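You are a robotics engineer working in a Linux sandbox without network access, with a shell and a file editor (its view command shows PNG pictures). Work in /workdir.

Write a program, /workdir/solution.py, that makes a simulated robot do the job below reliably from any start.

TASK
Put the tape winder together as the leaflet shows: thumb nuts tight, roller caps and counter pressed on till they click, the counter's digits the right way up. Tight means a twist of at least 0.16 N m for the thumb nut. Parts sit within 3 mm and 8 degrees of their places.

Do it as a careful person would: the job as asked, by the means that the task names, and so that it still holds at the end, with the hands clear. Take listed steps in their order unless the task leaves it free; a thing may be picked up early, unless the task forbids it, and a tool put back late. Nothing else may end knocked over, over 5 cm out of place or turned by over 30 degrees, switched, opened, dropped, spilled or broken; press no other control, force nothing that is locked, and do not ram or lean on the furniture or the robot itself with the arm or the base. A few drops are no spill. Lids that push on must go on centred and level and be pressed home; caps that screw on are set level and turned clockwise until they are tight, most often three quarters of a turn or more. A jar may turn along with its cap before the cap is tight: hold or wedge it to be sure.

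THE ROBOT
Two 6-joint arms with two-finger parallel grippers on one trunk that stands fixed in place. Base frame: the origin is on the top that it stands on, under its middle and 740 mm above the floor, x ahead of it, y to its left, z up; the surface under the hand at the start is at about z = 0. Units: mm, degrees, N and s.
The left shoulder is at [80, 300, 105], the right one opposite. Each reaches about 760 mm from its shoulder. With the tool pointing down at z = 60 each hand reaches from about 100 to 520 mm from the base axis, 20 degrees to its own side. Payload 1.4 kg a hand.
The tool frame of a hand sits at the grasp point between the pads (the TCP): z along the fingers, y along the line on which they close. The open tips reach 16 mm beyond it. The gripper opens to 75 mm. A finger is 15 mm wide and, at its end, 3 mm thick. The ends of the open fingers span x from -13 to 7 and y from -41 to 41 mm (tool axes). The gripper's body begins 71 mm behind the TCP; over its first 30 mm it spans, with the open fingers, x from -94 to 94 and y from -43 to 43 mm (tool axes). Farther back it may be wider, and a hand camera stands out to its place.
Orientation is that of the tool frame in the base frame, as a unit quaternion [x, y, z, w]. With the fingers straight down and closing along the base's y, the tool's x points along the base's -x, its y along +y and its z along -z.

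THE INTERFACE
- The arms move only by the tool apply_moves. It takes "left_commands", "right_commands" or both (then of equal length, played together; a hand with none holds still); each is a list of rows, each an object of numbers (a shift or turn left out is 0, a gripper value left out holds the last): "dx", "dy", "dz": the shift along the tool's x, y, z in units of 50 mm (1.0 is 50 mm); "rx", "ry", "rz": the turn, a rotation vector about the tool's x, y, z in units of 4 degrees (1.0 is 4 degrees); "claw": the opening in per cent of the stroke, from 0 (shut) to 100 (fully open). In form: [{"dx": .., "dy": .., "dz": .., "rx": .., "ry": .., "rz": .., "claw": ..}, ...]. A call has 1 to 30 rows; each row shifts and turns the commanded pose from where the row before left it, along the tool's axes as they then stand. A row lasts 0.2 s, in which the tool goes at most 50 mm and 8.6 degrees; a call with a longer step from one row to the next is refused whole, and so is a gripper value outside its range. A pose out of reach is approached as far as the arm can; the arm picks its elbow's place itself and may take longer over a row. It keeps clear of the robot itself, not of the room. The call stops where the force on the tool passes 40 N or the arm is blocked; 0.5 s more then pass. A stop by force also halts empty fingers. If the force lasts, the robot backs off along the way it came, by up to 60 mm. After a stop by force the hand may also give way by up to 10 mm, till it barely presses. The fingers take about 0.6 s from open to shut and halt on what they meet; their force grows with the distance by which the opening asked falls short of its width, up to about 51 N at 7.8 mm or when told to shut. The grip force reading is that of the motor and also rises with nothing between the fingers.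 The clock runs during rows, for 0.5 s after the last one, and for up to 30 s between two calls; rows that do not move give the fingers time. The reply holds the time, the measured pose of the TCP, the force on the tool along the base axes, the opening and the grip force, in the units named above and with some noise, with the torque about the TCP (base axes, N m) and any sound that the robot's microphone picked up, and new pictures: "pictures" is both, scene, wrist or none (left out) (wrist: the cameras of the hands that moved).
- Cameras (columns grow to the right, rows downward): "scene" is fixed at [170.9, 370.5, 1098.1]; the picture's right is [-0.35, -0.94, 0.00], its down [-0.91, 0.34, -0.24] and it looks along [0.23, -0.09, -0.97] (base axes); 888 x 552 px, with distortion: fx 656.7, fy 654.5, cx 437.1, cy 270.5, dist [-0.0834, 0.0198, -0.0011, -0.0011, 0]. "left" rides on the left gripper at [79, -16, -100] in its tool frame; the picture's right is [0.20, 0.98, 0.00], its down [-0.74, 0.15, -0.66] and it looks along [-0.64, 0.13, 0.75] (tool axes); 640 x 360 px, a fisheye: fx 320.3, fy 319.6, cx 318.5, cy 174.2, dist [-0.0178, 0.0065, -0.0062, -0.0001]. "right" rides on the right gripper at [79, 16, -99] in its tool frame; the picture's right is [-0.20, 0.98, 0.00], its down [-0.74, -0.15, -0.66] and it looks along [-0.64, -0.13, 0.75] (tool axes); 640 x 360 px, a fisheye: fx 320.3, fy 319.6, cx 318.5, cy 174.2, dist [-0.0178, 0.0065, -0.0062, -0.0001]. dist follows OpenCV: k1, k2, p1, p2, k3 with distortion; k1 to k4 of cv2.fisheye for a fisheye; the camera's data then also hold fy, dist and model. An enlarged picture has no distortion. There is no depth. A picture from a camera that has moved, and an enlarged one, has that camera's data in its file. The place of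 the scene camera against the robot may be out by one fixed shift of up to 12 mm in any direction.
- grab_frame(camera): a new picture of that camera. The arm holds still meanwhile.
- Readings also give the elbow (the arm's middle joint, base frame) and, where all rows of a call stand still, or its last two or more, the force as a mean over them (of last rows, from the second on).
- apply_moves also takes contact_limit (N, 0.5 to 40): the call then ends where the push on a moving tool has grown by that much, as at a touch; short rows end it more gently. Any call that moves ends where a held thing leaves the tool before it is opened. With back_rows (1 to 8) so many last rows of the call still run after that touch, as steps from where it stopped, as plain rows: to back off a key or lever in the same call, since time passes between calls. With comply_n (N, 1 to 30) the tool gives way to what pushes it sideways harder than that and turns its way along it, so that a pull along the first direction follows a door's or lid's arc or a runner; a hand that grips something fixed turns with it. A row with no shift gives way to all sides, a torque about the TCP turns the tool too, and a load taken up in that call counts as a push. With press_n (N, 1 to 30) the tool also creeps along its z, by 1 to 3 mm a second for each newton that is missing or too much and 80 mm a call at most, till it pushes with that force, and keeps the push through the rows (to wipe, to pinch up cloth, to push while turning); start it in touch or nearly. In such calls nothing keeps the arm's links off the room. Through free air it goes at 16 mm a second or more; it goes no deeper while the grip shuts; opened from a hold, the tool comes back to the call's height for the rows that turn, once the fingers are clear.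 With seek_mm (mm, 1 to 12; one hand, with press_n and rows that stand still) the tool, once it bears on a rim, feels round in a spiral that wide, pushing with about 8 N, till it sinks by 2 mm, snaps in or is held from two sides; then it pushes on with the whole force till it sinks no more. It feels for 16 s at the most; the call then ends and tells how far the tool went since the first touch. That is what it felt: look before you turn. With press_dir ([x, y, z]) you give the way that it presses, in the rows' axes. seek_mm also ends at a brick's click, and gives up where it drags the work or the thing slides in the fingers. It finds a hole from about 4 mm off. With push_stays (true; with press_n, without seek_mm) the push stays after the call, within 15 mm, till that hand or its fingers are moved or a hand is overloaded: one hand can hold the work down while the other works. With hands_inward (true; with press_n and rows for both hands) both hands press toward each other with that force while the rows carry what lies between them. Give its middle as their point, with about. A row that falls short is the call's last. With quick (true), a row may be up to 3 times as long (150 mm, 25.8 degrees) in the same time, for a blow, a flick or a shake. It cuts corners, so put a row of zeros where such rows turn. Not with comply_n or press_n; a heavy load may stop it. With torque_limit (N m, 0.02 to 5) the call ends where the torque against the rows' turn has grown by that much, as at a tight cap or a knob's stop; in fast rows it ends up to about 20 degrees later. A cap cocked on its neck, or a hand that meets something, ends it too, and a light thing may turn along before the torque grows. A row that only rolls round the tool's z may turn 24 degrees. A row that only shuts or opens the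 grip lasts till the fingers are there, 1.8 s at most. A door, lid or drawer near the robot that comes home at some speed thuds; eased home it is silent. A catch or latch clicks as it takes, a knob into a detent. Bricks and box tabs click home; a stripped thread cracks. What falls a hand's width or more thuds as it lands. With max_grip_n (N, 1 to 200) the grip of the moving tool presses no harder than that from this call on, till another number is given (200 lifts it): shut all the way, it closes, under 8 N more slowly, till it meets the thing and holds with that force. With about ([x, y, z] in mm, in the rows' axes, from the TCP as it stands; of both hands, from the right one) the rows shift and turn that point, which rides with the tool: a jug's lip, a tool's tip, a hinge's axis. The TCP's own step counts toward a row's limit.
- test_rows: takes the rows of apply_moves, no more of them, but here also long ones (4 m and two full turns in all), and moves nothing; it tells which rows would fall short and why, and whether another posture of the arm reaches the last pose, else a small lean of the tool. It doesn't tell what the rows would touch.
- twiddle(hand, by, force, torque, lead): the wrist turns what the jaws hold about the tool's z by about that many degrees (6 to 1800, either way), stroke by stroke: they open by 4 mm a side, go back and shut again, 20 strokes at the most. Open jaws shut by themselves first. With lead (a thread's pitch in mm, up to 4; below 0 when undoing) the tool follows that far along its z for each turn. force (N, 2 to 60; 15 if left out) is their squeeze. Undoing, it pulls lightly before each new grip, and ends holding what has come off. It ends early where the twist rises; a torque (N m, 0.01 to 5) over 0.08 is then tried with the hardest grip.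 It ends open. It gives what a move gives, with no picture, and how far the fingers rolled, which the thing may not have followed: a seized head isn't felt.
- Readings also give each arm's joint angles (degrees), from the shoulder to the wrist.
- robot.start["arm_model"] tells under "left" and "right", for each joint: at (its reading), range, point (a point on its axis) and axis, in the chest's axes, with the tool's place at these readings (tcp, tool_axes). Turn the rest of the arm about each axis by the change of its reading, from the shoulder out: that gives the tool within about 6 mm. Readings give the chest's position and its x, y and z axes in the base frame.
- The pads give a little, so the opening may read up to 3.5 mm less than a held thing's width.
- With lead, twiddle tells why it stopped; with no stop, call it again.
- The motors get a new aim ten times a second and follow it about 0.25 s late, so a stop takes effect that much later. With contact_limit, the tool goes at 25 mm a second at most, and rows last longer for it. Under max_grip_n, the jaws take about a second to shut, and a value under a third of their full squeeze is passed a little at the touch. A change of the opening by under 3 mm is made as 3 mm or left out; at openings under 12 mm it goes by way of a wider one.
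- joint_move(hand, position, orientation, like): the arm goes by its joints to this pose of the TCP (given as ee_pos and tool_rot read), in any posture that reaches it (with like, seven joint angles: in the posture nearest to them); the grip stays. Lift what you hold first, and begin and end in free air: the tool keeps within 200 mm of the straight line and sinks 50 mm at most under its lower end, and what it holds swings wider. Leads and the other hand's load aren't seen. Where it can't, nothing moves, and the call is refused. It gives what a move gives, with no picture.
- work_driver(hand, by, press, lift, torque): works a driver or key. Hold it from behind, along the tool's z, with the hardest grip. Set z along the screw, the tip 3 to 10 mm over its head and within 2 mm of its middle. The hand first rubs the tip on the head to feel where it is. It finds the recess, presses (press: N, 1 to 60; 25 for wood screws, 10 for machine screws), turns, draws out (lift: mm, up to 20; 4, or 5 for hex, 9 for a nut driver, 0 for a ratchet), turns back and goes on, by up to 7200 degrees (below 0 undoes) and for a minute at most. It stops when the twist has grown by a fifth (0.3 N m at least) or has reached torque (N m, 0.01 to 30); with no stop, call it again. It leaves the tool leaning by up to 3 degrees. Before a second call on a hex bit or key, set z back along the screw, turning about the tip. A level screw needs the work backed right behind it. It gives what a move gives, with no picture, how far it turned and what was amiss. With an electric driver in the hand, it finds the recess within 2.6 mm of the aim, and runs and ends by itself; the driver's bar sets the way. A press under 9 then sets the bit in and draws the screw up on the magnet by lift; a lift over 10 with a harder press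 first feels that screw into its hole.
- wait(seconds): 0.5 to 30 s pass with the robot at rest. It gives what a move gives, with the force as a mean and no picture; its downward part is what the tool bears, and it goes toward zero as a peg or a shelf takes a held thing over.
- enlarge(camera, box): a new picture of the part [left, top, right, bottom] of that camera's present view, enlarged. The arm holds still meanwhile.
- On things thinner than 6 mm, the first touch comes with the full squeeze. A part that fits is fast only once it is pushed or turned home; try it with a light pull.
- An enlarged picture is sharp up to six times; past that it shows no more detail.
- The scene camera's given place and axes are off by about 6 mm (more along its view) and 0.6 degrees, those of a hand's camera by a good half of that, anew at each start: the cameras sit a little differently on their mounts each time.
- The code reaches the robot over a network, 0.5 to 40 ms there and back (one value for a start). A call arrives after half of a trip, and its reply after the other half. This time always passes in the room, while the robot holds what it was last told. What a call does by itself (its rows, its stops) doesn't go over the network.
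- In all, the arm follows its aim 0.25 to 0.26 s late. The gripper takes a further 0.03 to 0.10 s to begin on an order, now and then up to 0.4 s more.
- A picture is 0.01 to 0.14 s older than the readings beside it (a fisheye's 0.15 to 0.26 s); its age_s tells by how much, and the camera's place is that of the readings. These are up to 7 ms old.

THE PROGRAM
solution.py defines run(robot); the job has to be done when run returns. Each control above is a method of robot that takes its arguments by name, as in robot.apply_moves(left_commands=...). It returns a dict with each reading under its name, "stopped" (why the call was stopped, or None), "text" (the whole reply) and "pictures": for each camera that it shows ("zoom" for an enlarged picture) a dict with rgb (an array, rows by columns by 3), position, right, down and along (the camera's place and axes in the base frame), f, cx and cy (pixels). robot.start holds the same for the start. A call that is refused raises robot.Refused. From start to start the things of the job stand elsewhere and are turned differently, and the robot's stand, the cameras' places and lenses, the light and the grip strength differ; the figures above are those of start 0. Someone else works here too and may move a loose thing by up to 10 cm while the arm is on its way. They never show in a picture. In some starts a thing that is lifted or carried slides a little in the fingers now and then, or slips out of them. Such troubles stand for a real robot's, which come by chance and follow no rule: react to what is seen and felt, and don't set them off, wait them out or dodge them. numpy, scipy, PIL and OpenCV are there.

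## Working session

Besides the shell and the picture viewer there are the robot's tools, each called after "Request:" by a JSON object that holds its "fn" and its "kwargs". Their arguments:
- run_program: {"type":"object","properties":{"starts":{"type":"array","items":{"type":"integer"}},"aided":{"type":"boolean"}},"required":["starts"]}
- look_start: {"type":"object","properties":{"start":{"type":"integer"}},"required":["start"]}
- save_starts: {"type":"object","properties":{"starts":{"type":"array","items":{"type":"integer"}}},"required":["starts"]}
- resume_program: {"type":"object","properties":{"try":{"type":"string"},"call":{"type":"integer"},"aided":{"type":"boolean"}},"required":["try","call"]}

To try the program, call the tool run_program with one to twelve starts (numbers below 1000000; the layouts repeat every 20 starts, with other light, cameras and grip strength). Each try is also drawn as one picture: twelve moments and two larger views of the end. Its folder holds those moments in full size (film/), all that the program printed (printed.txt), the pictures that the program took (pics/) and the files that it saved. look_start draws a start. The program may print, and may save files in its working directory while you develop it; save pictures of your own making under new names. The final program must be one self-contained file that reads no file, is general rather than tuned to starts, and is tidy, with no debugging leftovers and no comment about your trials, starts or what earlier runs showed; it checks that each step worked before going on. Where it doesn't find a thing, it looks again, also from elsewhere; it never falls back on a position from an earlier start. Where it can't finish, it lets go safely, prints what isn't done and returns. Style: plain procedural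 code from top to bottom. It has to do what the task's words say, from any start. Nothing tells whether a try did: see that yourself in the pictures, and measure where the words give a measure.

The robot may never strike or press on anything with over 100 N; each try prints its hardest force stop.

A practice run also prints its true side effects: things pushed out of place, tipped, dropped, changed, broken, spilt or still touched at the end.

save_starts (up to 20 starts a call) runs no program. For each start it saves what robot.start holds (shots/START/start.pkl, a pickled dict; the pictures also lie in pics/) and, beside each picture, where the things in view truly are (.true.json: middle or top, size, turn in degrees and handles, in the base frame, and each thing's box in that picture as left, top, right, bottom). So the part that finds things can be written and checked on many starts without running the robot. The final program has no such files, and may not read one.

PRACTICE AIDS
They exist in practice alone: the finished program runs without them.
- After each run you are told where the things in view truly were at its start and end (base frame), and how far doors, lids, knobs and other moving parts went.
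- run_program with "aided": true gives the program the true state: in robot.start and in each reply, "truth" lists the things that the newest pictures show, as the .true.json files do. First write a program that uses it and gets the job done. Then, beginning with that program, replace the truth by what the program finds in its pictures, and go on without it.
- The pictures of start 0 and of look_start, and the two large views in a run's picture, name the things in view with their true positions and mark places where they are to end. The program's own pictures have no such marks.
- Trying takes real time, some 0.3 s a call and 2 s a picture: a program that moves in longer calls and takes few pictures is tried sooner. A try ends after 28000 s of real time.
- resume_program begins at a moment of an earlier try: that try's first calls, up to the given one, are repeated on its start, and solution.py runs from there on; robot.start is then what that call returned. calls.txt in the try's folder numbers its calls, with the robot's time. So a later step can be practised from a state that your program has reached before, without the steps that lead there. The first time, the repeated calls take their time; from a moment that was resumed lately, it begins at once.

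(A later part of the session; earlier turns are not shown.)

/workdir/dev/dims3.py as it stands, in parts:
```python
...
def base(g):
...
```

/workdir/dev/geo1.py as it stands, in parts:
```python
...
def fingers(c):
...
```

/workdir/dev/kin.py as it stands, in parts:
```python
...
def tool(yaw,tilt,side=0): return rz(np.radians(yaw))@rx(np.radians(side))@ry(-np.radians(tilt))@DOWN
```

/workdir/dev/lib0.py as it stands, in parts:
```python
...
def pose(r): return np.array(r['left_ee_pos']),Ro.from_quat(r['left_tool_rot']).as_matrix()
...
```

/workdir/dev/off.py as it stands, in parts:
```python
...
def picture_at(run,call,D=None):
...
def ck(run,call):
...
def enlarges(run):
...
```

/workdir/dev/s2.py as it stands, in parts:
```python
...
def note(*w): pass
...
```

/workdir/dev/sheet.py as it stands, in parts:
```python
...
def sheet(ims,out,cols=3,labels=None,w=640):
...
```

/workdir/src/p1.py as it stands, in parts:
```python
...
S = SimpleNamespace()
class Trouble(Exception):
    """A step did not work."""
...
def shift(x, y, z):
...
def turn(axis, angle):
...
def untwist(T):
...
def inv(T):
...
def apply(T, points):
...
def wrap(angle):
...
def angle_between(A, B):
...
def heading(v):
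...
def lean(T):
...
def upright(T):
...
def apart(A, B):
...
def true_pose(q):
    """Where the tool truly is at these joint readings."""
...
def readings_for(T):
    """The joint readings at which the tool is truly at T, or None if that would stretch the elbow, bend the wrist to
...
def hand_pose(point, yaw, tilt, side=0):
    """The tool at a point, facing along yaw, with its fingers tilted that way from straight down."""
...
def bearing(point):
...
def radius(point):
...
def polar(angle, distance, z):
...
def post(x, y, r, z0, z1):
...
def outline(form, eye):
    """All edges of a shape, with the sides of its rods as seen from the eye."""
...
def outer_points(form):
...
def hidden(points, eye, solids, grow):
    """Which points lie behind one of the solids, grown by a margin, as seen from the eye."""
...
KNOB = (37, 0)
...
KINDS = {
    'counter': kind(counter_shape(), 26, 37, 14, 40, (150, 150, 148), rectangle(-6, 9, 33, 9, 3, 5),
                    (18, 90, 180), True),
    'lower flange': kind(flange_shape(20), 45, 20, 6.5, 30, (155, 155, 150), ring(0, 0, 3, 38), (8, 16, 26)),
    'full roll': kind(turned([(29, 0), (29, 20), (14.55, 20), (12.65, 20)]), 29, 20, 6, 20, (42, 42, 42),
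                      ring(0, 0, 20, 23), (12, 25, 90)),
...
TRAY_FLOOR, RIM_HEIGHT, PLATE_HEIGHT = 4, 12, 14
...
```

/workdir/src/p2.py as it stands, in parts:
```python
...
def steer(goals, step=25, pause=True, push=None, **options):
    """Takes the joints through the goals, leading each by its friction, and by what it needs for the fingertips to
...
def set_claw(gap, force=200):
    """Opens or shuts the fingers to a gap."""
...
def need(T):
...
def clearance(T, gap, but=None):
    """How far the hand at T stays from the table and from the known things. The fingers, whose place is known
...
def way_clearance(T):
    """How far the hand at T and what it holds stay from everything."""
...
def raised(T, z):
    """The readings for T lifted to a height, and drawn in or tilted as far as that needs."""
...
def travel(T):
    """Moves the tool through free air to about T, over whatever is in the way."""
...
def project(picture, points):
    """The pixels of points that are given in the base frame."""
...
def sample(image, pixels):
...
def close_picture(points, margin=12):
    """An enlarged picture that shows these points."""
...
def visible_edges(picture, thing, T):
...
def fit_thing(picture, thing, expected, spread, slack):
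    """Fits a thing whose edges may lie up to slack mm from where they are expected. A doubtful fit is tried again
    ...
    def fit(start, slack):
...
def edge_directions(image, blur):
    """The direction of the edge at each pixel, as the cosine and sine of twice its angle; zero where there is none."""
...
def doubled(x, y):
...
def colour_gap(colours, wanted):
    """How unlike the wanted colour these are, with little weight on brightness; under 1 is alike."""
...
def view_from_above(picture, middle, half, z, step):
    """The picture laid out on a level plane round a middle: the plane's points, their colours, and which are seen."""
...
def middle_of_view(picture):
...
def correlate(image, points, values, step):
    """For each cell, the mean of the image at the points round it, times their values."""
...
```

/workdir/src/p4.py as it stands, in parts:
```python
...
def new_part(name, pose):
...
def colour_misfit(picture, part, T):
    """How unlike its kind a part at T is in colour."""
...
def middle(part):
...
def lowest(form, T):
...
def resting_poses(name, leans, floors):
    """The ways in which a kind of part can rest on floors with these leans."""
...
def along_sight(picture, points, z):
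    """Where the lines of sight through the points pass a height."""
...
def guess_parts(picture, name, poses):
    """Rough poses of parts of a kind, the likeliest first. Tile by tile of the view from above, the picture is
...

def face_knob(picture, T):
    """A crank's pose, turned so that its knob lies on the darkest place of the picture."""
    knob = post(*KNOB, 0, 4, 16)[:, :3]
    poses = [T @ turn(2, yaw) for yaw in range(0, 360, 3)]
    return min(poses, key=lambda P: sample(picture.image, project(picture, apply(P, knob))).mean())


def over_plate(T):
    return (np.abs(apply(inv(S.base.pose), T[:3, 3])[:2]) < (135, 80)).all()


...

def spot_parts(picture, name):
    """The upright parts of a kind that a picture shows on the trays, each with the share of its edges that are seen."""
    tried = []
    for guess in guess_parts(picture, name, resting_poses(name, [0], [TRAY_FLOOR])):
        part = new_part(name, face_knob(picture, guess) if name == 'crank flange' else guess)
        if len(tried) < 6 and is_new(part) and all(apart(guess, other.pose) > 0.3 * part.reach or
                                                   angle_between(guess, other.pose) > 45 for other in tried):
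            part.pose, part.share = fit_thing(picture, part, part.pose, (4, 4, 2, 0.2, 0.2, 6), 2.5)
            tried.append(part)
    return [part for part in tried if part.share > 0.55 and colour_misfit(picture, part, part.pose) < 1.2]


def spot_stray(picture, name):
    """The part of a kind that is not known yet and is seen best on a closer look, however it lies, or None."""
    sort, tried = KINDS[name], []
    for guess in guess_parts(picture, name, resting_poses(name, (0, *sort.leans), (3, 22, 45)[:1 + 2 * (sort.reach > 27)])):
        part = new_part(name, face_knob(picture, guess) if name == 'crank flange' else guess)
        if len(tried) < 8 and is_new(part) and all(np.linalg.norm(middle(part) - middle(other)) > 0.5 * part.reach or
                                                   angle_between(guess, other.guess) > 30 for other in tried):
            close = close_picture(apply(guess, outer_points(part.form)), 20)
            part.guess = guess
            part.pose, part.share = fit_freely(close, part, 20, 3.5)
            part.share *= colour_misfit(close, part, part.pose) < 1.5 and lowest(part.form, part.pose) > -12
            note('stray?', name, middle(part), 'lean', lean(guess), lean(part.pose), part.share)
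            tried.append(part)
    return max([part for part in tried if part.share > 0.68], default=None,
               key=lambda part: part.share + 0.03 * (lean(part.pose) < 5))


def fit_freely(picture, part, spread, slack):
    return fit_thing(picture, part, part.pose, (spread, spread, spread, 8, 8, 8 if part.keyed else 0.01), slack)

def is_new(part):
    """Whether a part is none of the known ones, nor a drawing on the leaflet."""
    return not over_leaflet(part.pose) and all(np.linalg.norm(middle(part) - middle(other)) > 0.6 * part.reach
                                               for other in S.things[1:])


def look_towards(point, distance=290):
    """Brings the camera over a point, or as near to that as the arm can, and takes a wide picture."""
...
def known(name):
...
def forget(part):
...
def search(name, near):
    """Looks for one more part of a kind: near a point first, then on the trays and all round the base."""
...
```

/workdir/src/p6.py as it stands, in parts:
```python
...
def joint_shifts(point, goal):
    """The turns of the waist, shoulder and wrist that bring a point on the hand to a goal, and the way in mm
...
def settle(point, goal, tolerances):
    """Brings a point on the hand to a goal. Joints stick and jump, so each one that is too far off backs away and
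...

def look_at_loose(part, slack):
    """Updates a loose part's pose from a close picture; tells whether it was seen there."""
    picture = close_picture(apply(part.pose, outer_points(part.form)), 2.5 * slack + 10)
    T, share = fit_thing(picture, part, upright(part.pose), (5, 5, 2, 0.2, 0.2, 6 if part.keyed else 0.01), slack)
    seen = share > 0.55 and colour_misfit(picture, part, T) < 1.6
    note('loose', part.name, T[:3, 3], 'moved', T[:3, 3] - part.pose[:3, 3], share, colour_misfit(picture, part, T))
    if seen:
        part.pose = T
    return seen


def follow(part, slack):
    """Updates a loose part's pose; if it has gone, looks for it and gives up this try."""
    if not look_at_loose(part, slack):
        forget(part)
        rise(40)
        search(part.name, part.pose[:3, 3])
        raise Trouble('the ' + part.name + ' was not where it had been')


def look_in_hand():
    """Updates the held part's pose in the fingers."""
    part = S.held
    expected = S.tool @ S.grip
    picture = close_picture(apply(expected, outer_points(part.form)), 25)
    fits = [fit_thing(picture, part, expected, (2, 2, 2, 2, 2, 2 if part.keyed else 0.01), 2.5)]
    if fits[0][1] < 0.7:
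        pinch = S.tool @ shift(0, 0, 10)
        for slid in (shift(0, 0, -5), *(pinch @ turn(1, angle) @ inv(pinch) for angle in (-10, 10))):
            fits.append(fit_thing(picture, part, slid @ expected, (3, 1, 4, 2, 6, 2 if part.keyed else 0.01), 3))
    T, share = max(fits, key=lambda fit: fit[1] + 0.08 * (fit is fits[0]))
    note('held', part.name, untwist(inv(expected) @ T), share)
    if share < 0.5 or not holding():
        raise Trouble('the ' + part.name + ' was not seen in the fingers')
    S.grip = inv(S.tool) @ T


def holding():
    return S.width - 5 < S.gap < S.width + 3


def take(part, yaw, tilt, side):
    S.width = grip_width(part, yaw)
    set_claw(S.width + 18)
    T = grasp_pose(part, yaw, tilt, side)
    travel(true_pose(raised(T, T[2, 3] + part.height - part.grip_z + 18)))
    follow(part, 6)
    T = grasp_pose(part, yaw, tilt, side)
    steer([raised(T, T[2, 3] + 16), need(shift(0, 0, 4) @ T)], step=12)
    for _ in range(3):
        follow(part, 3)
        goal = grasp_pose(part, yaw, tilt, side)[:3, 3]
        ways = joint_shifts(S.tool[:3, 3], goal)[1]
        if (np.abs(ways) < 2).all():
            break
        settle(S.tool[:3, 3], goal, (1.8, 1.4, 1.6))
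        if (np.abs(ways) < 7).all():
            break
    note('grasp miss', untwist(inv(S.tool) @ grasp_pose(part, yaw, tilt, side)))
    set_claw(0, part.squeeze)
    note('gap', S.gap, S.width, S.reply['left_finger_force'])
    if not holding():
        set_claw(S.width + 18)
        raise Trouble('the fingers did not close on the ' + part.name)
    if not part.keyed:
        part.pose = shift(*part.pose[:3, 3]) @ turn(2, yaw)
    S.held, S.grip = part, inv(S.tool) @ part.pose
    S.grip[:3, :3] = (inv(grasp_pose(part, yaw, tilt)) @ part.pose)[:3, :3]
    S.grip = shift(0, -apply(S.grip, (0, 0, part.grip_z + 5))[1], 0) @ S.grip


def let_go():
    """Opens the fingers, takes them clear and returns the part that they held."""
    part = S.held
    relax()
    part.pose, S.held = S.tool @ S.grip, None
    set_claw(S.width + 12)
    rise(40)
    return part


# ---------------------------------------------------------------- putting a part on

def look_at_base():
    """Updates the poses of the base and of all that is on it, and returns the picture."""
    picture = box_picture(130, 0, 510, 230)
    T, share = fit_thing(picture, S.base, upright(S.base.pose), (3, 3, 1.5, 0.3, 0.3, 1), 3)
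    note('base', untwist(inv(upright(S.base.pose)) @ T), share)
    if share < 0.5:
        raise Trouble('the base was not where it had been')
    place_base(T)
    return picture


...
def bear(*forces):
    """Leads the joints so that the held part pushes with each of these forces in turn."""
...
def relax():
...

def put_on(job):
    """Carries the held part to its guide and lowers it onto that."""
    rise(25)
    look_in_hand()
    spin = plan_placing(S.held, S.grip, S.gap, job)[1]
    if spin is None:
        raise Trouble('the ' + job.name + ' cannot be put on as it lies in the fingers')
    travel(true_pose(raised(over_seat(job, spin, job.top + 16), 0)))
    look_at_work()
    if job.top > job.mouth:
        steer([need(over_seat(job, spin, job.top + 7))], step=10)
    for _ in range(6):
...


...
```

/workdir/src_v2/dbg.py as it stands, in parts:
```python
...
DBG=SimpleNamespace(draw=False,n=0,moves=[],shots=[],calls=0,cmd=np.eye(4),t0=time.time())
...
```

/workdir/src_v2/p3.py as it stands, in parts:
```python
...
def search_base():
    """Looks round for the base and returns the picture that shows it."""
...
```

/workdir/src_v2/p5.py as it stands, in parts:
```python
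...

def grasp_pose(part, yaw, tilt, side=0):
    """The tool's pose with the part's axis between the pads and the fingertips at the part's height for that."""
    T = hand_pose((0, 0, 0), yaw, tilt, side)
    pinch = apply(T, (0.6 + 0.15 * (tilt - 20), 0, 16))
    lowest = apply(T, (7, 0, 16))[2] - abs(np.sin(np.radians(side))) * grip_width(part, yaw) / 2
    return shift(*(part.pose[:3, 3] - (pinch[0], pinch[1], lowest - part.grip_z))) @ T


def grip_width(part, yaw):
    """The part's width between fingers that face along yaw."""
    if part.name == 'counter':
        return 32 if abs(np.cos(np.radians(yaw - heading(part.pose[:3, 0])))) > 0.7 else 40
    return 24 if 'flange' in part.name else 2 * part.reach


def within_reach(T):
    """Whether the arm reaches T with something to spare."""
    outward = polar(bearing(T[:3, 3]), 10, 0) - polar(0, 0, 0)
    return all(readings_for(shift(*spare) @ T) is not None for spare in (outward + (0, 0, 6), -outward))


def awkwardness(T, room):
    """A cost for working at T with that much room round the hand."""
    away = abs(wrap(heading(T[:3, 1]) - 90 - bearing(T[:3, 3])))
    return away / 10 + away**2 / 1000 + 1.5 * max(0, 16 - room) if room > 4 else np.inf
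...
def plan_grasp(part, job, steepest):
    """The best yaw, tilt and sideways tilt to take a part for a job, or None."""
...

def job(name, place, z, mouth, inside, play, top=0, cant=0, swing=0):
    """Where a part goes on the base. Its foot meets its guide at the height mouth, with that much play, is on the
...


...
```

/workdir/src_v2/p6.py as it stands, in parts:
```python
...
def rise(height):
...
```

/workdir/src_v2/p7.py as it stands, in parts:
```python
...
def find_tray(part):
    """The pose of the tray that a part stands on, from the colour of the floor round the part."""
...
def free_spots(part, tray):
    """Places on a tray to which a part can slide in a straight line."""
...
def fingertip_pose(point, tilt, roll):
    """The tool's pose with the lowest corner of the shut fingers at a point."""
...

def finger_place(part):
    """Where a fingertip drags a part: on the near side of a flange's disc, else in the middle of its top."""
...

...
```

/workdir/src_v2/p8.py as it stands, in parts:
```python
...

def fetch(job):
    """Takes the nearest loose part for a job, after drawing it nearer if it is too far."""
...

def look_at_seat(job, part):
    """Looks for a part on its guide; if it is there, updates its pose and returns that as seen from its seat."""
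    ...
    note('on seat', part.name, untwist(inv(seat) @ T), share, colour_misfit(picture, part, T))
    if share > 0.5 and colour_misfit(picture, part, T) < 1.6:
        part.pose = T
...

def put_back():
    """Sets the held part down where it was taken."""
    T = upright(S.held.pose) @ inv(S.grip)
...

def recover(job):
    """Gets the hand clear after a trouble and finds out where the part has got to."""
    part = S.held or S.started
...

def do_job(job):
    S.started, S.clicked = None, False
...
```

```bash
cd /workdir; cat > dev/ed.py <<'E'
def sub(f,a,b):
    s=open('/workdir/src/'+f).read(); assert s.count(a)>=1,(f,a); open('/workdir/src/'+f,'w').write(s.replace(a,b,1))
def cut(f,a,b,new):
    s=open('/workdir/src/'+f).read(); i=s.index(a); j=s.index(b,i+1) if b else len(s); open('/workdir/src/'+f,'w').write(s[:i]+new+s[j:])
E
python3 - <<'E'
exec(open('/workdir/dev/ed.py').read())
cut('p4.py','def face_knob','def over_plate','''def fit_loose(picture, part, leeway, tipping, slack):
    """Fits a loose part whose height and lean are known so well. A crank is also tried with its knob turned to the
    darkest place."""
    spread = (max(leeway, 5), max(leeway, 5), leeway, tipping, tipping, 6 if part.keyed else 0.01)
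    fits = [fit_thing(picture, part, part.pose if tipping > 1 else upright(part.pose), spread, slack)]
    if part.name == 'crank flange':
        knob = post(*KNOB, 0, 4, 16)[:, :3]
        T = min((fits[0][0] @ turn(2, yaw) for yaw in range(0, 360, 2)),
                key=lambda T: sample(picture.image, project(picture, apply(T, knob))).mean())
        fits.append(fit_thing(picture, part, T, spread, 2))
    return max(fits, key=lambda fit: fit[1])


''')
cut('p4.py','def spot_parts','def is_new','''def spot_parts(picture, name):
    """The upright parts of a kind that a picture shows on the trays, each with the share of its edges that are seen."""
    tried = []
    for guess in guess_parts(picture, name, resting_poses(name, [0], [TRAY_FLOOR])):
        part = new_part(name, guess)
        if len(tried) < 8 and is_new(part) and all(apart(guess, other.pose) > part.reach for other in tried
                                                   if other.share > 0.8):
            part.pose, part.share = fit_loose(picture, part, 2, 0.2, 2.5)
            tried.append(part)
    return [part for part in tried if part.share > 0.55 and colour_misfit(picture, part, part.pose) < 1.2]


def spot_stray(picture, name):
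    """The part of a kind that is not known yet and is seen best on a closer look, however it lies, or None."""
    sort, tried = KINDS[name], []
    poses = resting_poses(name, (0, *sort.leans), (3, 22, 45) if sort.reach > 27 else (3,))
    for guess in guess_parts(picture, name, poses):
        part = new_part(name, guess)
        if len(tried) < 10 and is_new(part) and all(apart(guess, other) > 0.5 * part.reach or
                                                    angle_between(guess, other) > 25 for other, _ in tried):
            close = close_picture(apply(guess, outer_points(part.form)), 20)
            part.pose, part.share = fit_loose(close, part, 20, 8, 3.5)
            part.share *= colour_misfit(close, part, part.pose) < 1.5 and lowest(part.form, part.pose) > -12
            note('stray?', name, middle(part), 'lean', lean(guess), lean(part.pose), part.share)
            tried.append((guess, part))
    return max([part for _, part in tried if part.share > 0.68 and is_new(part)], default=None,
               key=lambda part: part.share + 0.03 * (lean(part.pose) < 5))


''')
cut('p5.py','def grasp_pose','def within_reach','''def grasp_pose(part, yaw, tilt, side=0):
    """The tool's pose with a standing or leaning part's axis between the pads and the fingertips at the part's height
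    for that, or with a fallen part's thickest place between the pads."""
    T = hand_pose((0, 0, 0), yaw, tilt, side)
    tips = apply(T, [(x, y * grip_width(part, yaw) / 2, 16) for x in (-6, 7) for y in (-1, 1)])[:, 2].min()
    if fallen(part):
        place = apply(part.pose, (0, 0, 0.6 * part.height)) - apply(T, (0, 0, 10))
        return shift(*place[:2], max(place[2], lowest(part.form, part.pose) + 2.5 - tips)) @ T
    pinch = apply(T, (0.6 + 0.15 * (tilt - 20), 0, 16))
    return part.pose @ turn(2, -heading(part.pose[:3, 0])) @ shift(-pinch[0], -pinch[1], part.grip_z - tips) @ T


def fallen(part):
    return lean(part.pose) > 33


def grip_width(part, yaw):
    """The part's width between fingers that face along yaw."""
    if part.name == 'counter':
        return 32 if abs(turn(2, yaw)[:3, 1] @ part.pose[:3, 1]) > 0.7 else 40
    return 24 if 'flange' in part.name else 2 * part.reach


''')
sub('p5.py','''def job(''','''def plan_righting(part):
    """The best yaw, tilt and sideways tilt to take a fallen part so that the hand can turn it upright, or None."""
    yaws = bearing(part.pose[:3, 3]) + np.arange(-60, 61, 15)
    if lean(part.pose) < 160:
        yaws = heading(part.pose[:3, 2]) + np.array([0, 180])
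    elif part.name == 'counter':
        yaws = heading(part.pose[:3, 0]) + np.arange(0, 360, 90)
    options = []
    for yaw in yaws:
        for tilt in range(-35, 41, 5):
            for side in range(-30, 31, 10):
                T = grasp_pose(part, yaw, tilt, side)
                room = clearance(T, grip_width(part, yaw) + 18, part) if within_reach(T) else 0
                if room > 4:
                    left = min(lean(hand_pose((0, 0, 0), 0, turned_to) @ inv(T) @ part.pose) for turned_to in SET_DOWN_TILTS)
                    options.append((max(left, 15) + 0.3 * awkwardness(T, room) + abs(side), yaw, tilt, side))
    note('righting', part.name, min(options, default=None))
    return min(options)[1:] if options else None


def plan_setting_down():
    """The tool's pose that sets the held part on the table in front of the base, as nearly upright as it can."""
    options = []
    for spot in apply(S.base.pose, [(x, y, 0) for x in (40, -20, -80, -140) for y in (-150, -175)]):
        for yaw in bearing(spot) + np.array([0, 25, 50]):
            for tilt in SET_DOWN_TILTS:
                T = hand_pose((0, 0, 0), yaw, tilt)
                floor = min(lowest(S.held.form, T @ S.grip), apply(T, [(-6, 0, 17), (7, 0, 17)])[:, 2].min() - 1)
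                T = shift(*spot[:2] - (T @ S.grip)[:2, 3], -floor) @ T
                options.append((lean(T @ S.grip) + 0.1 * abs(wrap(yaw - bearing(spot))) + 0.02 * radius(spot), T))
    for _, T in sorted(options, key=lambda option: option[0]):
        if within_reach(T) and clearance(T, S.width + 12) > 6 and way_clearance(shift(0, 0, 22) @ T) > 6:
            return T
    raise Trouble('there is no place to set the ' + S.held.name + ' down')


def job(''')
sub('p5.py','def grasp_pose','SET_DOWN_TILTS = range(-35, 42, 4)\n\n\ndef grasp_pose')
cut('p6.py','def look_at_loose','def follow','''def look_at_loose(part, slack):
    """Updates a loose part's pose from a close picture; tells whether it was seen there."""
    picture = close_picture(apply(part.pose, outer_points(part.form)), 2.5 * slack + 10)
    T, share = fit_loose(picture, part, 2.5, 0.2, slack) if lean(part.pose) < 4 else (None, 0)
    if share < 0.7:
        leaning = fit_loose(picture, part, 5, 5, slack)
        T, share = leaning if leaning[1] > share + 0.08 else (T, share)
    seen = share > 0.55 and colour_misfit(picture, part, T) < 2.2
    note('loose', part.name, T[:3, 3], 'moved', T[:3, 3] - part.pose[:3, 3], 'lean', lean(T), share, colour_misfit(picture, part, T)) if share else 0
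    if seen:
        part.pose = T
    return seen


''')
cut('p6.py','def look_in_hand','def holding','''def look_in_hand():
    """Updates the held part's pose in the fingers; it may have slid, swung or been rolled by the pads."""
    part, spin = S.held, 2 if S.held.keyed else 0.01
    expected = S.tool @ S.grip
    picture = close_picture(apply(expected, outer_points(part.form)), 25)
    T, share = fit_thing(picture, part, expected, (2, 2, 2, 2, 2, spin), 2.5)
    pinch = hand_pose(apply(S.tool, (0, 0, 10)), heading(S.tool[:3, 1]) - 90, 0)
    for slide in (shift(0, 0, 5), turn(1, 10), turn(1, -10), turn(0, 7), turn(0, -7), turn(1, 22), turn(1, -22),
                  shift(0, 0, 10)):
        if share < 0.75:
            other = fit_thing(picture, part, pinch @ slide @ inv(pinch) @ expected, (3, 2, 4, 4, 6, 2 * spin), 3)
            T, share = other if other[1] > share + 0.05 else (T, share)
    note('held', part.name, untwist(inv(expected) @ T), share)
    if share < 0.5 or not holding():
        raise Trouble('the ' + part.name + ' was not seen in the fingers')
    S.grip = inv(S.tool) @ T


''')
cut('p6.py','def take','def let_go','''def take(part, yaw, tilt, side):
    S.width, was_fallen = grip_width(part, yaw), fallen(part)
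    set_claw(S.width + 18)
    T = grasp_pose(part, yaw, tilt, side)
    travel(true_pose(raised(T, T[2, 3] + part.height - part.grip_z + 18)))
    follow(part, 6)
    if fallen(part) != was_fallen:
        raise Trouble('the ' + part.name + ' does not lie as it seemed to')
    T = grasp_pose(part, yaw, tilt, side)
    steer([raised(T, T[2, 3] + 16), need(shift(0, 0, 4) @ T)], step=12)
    for _ in range(3):
        follow(part, 3)
        goal = grasp_pose(part, yaw, tilt, side)[:3, 3]
        ways = joint_shifts(S.tool[:3, 3], goal)[1]
        if (np.abs(ways) < 2).all():
            break
        settle(S.tool[:3, 3], goal, (1.8, 1.4, 1.6))
        if (np.abs(ways) < 7).all():
            break
    note('grasp miss', untwist(inv(S.tool) @ grasp_pose(part, yaw, tilt, side)))
    set_claw(0, part.squeeze)
    note('gap', S.gap, S.width, S.reply['left_finger_force'])
    if not holding():
        set_claw(S.width + 18)
        raise Trouble('the fingers did not close on the ' + part.name)
    if not part.keyed:
        part.pose = part.pose @ turn(2, heading(part.pose[:3, :3].T @ S.tool[:3, 1]) - 90)
    S.held, S.grip = part, inv(S.tool) @ part.pose
    S.grip = shift(0, -apply(S.grip, (0, 0, part.grip_z + 5))[1], 0) @ S.grip


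def lift():
    """Lifts the held part clear, also of anything on the base that it may have fallen on, and looks at it."""
    foot = S.tool @ S.grip
    rise(max(25, (72 - foot[2, 3]) * over_plate(foot)))
    look_in_hand()


''')
sub('p6.py','''def put_on(job):
    """Carries the held part to its guide and lowers it onto that."""
    rise(25)
    look_in_hand()
''','''def put_on(job):
    """Carries the held part to its guide and lowers it onto that."""
    lift()
''')
sub('p6.py','''

# ---------------------------------------------------------------- putting a part on
''','''

def set_down():
    """Sets the held part on the table and returns it."""
    T = plan_setting_down()
    note('set down', T[:3, 3], lean(T @ S.grip))
    travel(true_pose(raised(T, T[2, 3] + 25)))
    steer([need(shift(0, 0, 10) @ T), need(shift(0, 0, 2) @ T)], step=5)
    bear((0, 0, -1.5))
    return let_go()


# ---------------------------------------------------------------- putting a part on
''')
sub('p6.py','''    if share < 0.5:
        raise Trouble('the base was not where it had been')
''','''    if share < 0.5:
        rise(40)
        search_base()
        raise Trouble('the base was not where it had been')
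''')
cut('p7.py','def finger_place',None,'''def finger_place(part, tilt, roll):
    """Where a fingertip can drag a part: on the near side of a flange's disc, in a ring's hole, else on the top.
    None if that is out of reach."""
    foot = part.pose[:3, 3]
    places = [foot + (0, 0, part.height - 5 * (part.name in ('full roll', 'empty core')))]
    if 'flange' in part.name:
        places = [polar(bearing(foot), radius(foot) - inset, foot[2] + 3) for inset in range(27, 41, 2)]
    return next((place for place in places
                 if readings_for(fingertip_pose(place + (0, 0, 4), tilt, roll)) is not None), None)


def plan_drag(part, tray):
    """The tilt and roll of the hand, and the way for the part, that bring it nearest, or None. A finger that lies
    flatter than these attitudes allow does not touch with its pad, and slides."""
    foot, options = part.pose[:3, 3], []
    attitudes = [(tilt, roll) for tilt in (25, 30, 35, 40) for roll in (0, -45, -90, 90)]
    spots = [spot for spot in free_spots(part, tray) if radius(spot) < radius(foot) - 12]
    for tilt, roll in attitudes + [(42, -98), (42, 98), (44, -107), (44, 107)]:
        start = finger_place(part, tilt, roll)
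        if start is not None and clearance(fingertip_pose(start, tilt, roll), 0, part) > 5:
            awkward = 0.3 * tilt + 0.03 * abs(roll) + 2 * (radius(foot) - radius(start))
            awkward += 10 * (not within_reach(fingertip_pose(start, tilt, roll)))
            options += [(max(radius(spot), 550) + 0.15 * np.linalg.norm(spot - foot) + awkward, tilt, roll, start, spot - foot)
                        for spot in spots]
    for _, tilt, roll, start, way in sorted(options, key=lambda option: option[0]):
        if all(clearance(fingertip_pose(start + share * way, tilt, roll), 0, part) > 7 for share in (1, 0.7, 0.35)):
            return tilt, roll, way
    return None


def drag(part, tilt, roll, way):
    """Lays a fingertip on a part that is too far to grasp and slides it over its tray, as long as it follows."""
    note('drag', tilt, roll, way)
    set_claw(0)
    T = fingertip_pose(finger_place(part, tilt, roll), tilt, roll)
    travel(true_pose(raised(T, T[2, 3] + 36)))
    follow(part, 8)
    start = finger_place(part, tilt, roll)
    if start is None:
        return
    T = fingertip_pose(start, tilt, roll)
    steer([raised(T, T[2, 3] + 12), need(shift(0, 0, 2) @ T)], step=10)
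    length = np.linalg.norm(way)
    steer([need(T)], push=(0, 0, -3))
    note('finger', (S.tool - T)[:3, 3], S.reply['left_contact_force'])
    marks = np.r_[0, np.linspace(8, length, int(length / 35) + 2)]
    for done, goal in zip(marks, marks[1:]):
        held, before = inv(S.tool) @ part.pose, part.pose
        goals = [need(fingertip_pose(start + mark / length * way, tilt, roll)) for mark in np.linspace(done, goal, 4)[1:]]
        steer(goals, step=8, pause=False, push=1.5 * way / length + (0, 0, -4))
        note('finger', (S.tool - true_pose(goals[-1]))[:3, 3], S.reply['left_contact_force'])
        part.pose = shift(*(S.tool @ held - before)[:2, 3], 0) @ before
        if not look_at_loose(part, 8):
            part.pose = before
            break
        if np.linalg.norm(apply(inv(part.pose) @ S.tool, (0, 0, 17))[:2]) > part.reach - 1:
            break
    relax()
    rise(35)
''')
cut('p8.py','def fetch','def look_at_seat','''def nearest_loose(name):
    return min([part for part in known(name) if part.seat is None], default=None, key=lambda part: radius(part.pose[:3, 3]))


def find_again(part):
    forget(part)
    search(part.name, part.pose[:3, 3])


def fetch(job):
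    """Takes the nearest loose part for a job, after standing it up if it has fallen over, or drawing it nearer if it
    is too far."""
    if not nearest_loose(job.name):
        search(job.name, S.base.pose[:3, 3])
    for _ in range(6):
        part = nearest_loose(job.name)
        grasp = plan_righting(part) if fallen(part) else plan_grasp(part, job, 34)
        if grasp and fallen(part):
            take(part, *grasp)
            lift()
            find_again(set_down())
            continue
        way = None if grasp or over_plate(part.pose) else plan_drag(part, find_tray(part))
        if not way:
            break
        drag(part, *way)
    grasp = None if fallen(part) else grasp or plan_grasp(part, job, 46)
    if not grasp:
        raise Trouble('there is no way to take the ' + part.name)
    take(part, *grasp)


''')
sub('p8.py',"colour_misfit(picture, part, T) < 1.6:","colour_misfit(picture, part, T) < 2.2:")
cut('p8.py','def put_back','def do_job','''def recover(job, keep):
    """Gets the hand clear after a trouble and finds out where the part has got to. A part that is still held well
    may be kept in the fingers."""
    part = S.held or S.started
    if S.held and not S.started:
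        set_claw(0, part.squeeze)
        if holding() and keep:
            return
        if holding():
            rise(25)
            return find_again(set_down())
    if S.held:
        let_go()
    else:
        relax()
        rise(40)
    S.started = None
    if part and over_plate(part.pose):
        look_towards(apply(S.base.pose @ job.seat, (0, 0, 0)), 200)
        if look_at_seat(job, part) is not None:
            S.started = part
            return
    if part:
        find_again(part)


''')
sub('p8.py',"recover(job)\n","recover(job, attempt % 2)\n")
sub('p8.py',"            put_back()\n","            rise(25)\n            set_down()\n")
E
python3 dev/s2.py 030_start9 030_start10 030_start12 030_start13
```

```text
030_start9 15 15 24s
   full roll [705.12 542.98   0.06] 0.92 (array([702.7 , 541.48,   1.76]), np.float64(0.92), 9)
   lower flange [779.87 449.99   1.47] 0.82 (array([775.01, 448.99,   4.27]), np.float64(0.82), 3)
   lower flange [697.66 365.13   0.69] 0.73 (array([694.48, 365.35,   3.18]), np.float64(0.72), 4)
   crank flange [298.05 -40.6    1.7 ] 0.79 (array([297.59, -40.04,   2.39]), np.float64(0.88), 8)
030_start10 15 15 25s
   upper flange [331.41  -5.     8.45] 0.86 (array([334.92,  -7.6 ,   4.57]), np.float64(0.72), 2)
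030_start12 15 15 24s
   full roll [704.09 533.51   1.42] 0.87 (array([702.14, 532.41,   2.21]), np.float64(0.95), 6)
   lower flange [777.26 439.64   2.03] 0.74 (array([774.56, 439.27,   3.64]), np.float64(0.74), 7)
   counter [599.45 425.3    1.67] 0.56 (array([596.88, 427.79,   1.88]), np.float64(0.95), 0)
   crank flange [290.49 -46.85   5.22] 0.84 (array([290.69, -47.03,   4.92]), np.float64(0.82), 13)
030_start13 15 15 24s
   crank flange [229.4   -7.1    6.25] 0.77 (array([229.29,  -7.04,   6.39]), np.float64(0.92), 9)
   thumb nut [113.4   88.45   5.98] 0.61 (array([113.39,  88.39,   5.86]), np.float64(0.62), 0)
   counter [547.21 466.37  -1.59] 0.64 (array([550.25, 467.9 ,   4.28]), np.float64(0.83), 0)
```

```bash
cd /workdir; cat > dev/s3.py <<'E'
import sys;sys.path.insert(0,'/workdir/dev')
exec(open('/workdir/dev/off.py').read())
DBG.draw=False
ims=[]
for run,name,k in (('030_start12','counter',0),('030_start13','crank flange',1),('030_start13','counter',0)):
    d=sorted(glob.glob('/workdir/runs/'+run+'*'))[-1]
    c=min(int(os.path.basename(f)[2:-4]) for f in glob.glob(d+'/ck*.pkl'))
    ck(run,c);old=known(name)[0];S.things=S.things[:1]
    pic=picture_at(run,[k for k in enlarges(run) if k<=c][-4:][k])
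    print(name,old.pose[:3,3],heading(old.pose[:3,0]))
    for g in guess_parts(pic,name,resting_poses(name,[0],[4]))[:4]:
        p=new_part(name,g);T,s=fit_loose(pic,p,2,.2,2.5);print('  ',g[:3,3],round(heading(g[:3,0])),'->',T[:3,3],round(heading(T[:3,0])),round(s,2))
        u=project(pic,middle(old)).astype(int);img=cv2.resize(pic.image,None,fx=3,fy=3,interpolation=cv2.INTER_CUBIC).clip(0,255).astype(np.uint8)
        for w in project(pic,apply(T,visible_edges(pic,p,T)[:,:3])): cv2.circle(img,tuple((w*3+1).astype(int).tolist()),1,(0,255,255),-1)
        ims.append(img[max(0,u[1]*3-200):u[1]*3+200,max(0,u[0]*3-200):u[0]*3+200])
sheet(ims,'/workdir/pics/s.png',4,None,330)
E
python3 dev/s3.py
```

```text
counter [596.88 427.79   1.88] -135.14368330024934
   [602.12 427.84   3.1 ] 132 -> [603.22 428.14   1.04] 134 0.48
   [592.07 433.87   3.1 ] 48 -> [591.55 433.27   1.74] 45 0.34
   [602.12 423.82   3.1 ] -132 -> [599.45 425.3    1.67] -135 0.56
   [602.12 423.82   3.1 ] -144 -> [597.74 425.9    1.59] -142 0.38
crank flange [229.29  -7.04   6.39] -137.37172768833895
   [230.84  -9.31   4.  ] 0 -> [229.4   -7.1    6.25] -146 0.77
   [258.84   2.69   4.  ] 0 -> [255.71   3.89   3.58] -174 0.22
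   [202.84 -23.31   4.  ] 0 -> [200.57 -23.65   3.3 ] 3 0.25
counter [550.25 467.9    4.28] -134.63200331108132
   [557.45 471.53   3.1 ] 132 -> [559.06 470.77  -0.67] 132 0.44
   [555.44 467.51   3.1 ] -144 -> [551.54 467.26   2.76] -141 0.46
   [553.43 463.49   3.1 ] -132 -> [552.2  466.07   4.13] -135 0.48
   [555.44 467.51   3.1 ] 36 -> [551.53 467.3    3.49] 40 0.42
```

View /workdir/pics/s.png

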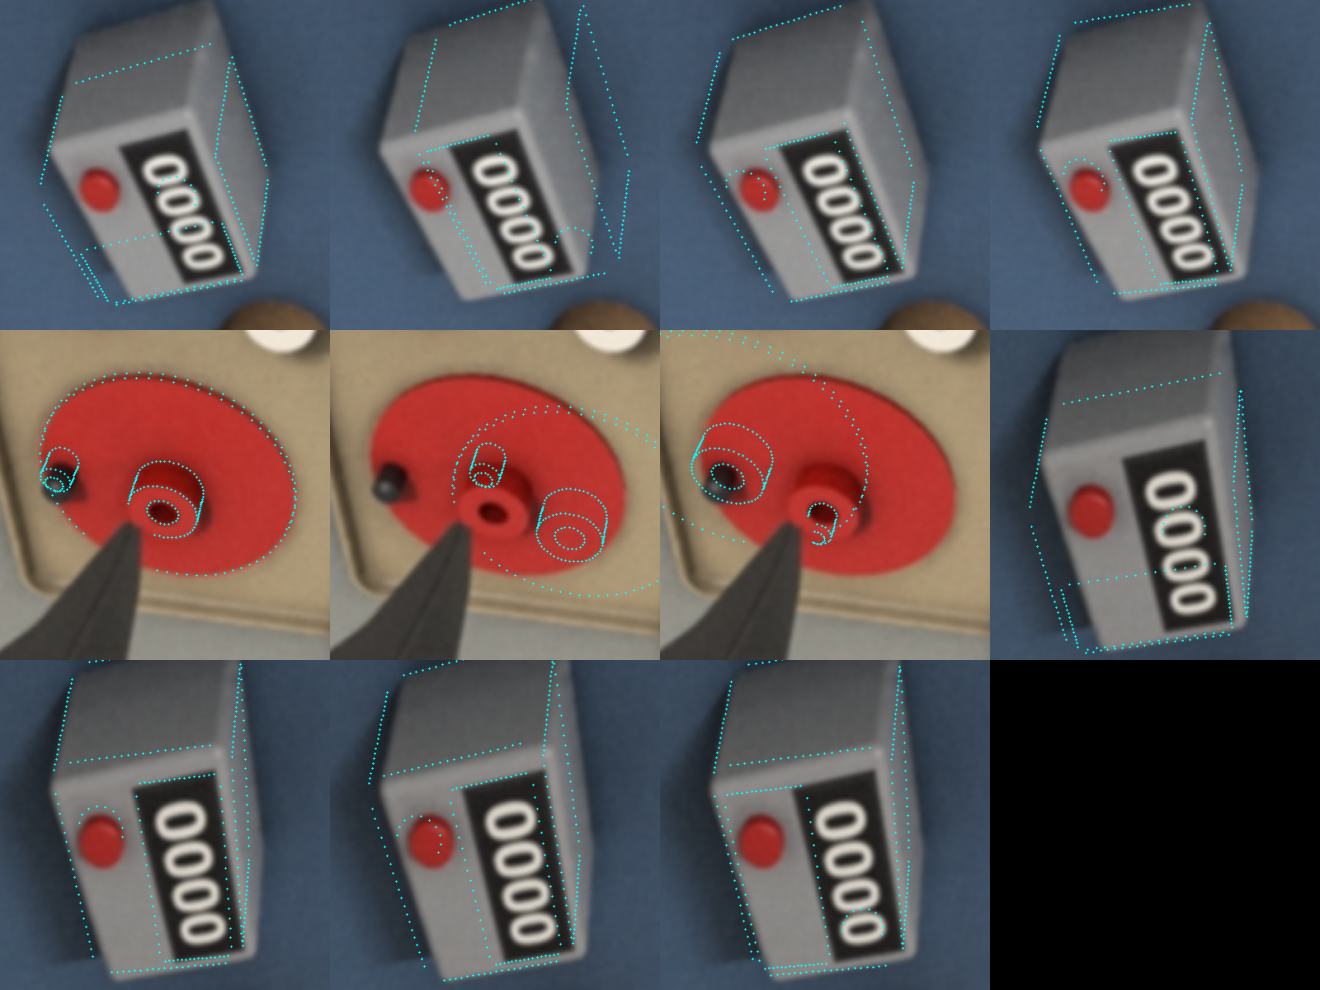

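```bash
cd /workdir; cat > dev/s4.py <<'E'
import sys;sys.path.insert(0,'/workdir/dev')
exec(open('/workdir/dev/off.py').read())
DBG.draw=False
run='030_start12';name='counter'
ck(run,56);old=known(name)[0];S.things=S.things[:1]
picture=picture_at(run,47)
print(middle_of_view(picture),picture.eye)
sort=KINDS[name];ims=[]
for step in (2,1.25):
    level=22.5;tile=middle(old);tile=along_sight(picture,tile,level)
    points, colours, seen = view_from_above(picture, tile, 50, level, step)
    alike = seen & (colour_gap(colours, sort.colour) < 1.3)
    directions = edge_directions(colours, 0.9) * seen[..., None]
    T=old.pose
    eye = apply(inv(T), picture.eye)
    edges = outline(sort.form, eye)
    edges = edges[~hidden(edges[:, :3], eye, sort.form.solids, -0.3)]
    spots, ends, patch = (along_sight(picture, apply(T, p), level) - tile for p in (edges[:, :3], edges[:, :3] + 0.1 * edges[:, 3:], sort.patch))
    along = doubled(*((ends - spots) / np.linalg.norm(ends - spots + 1e-9, axis=1, keepdims=True)).T[:2])
    score = sum(correlate(directions[..., k], spots, along[:, k], step) for k in (0, 1))
    c=len(score)//2;print(score[c-3:c+4,c-3:c+4]);print(correlate(alike, patch, 1, step)[c,c])
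E
python3 dev/s4.py
```

```text
[670.38 484.69   0.  ] [453.58 398.94 201.02]
[[0.38 0.41 0.44 0.35 0.28 0.33 0.36]
 [0.47 0.58 0.52 0.47 0.42 0.43 0.44]
 [0.47 0.53 0.59 0.62 0.66 0.58 0.46]
 [0.44 0.45 0.63 0.8  0.78 0.71 0.56]
 [0.26 0.42 0.58 0.73 0.78 0.69 0.56]
 [0.19 0.38 0.48 0.51 0.57 0.58 0.43]
 [0.23 0.29 0.38 0.4  0.36 0.34 0.35]]
1.0
[[0.58 0.57 0.51 0.47 0.45 0.49 0.47]
 [0.6  0.65 0.65 0.59 0.6  0.58 0.55]
 [0.51 0.69 0.76 0.8  0.74 0.68 0.62]
 [0.48 0.55 0.8  0.89 0.85 0.75 0.64]
 [0.44 0.54 0.65 0.83 0.88 0.78 0.62]
 [0.39 0.5  0.52 0.58 0.71 0.69 0.63]
 [0.35 0.41 0.46 0.42 0.4  0.51 0.51]]
1.0
```

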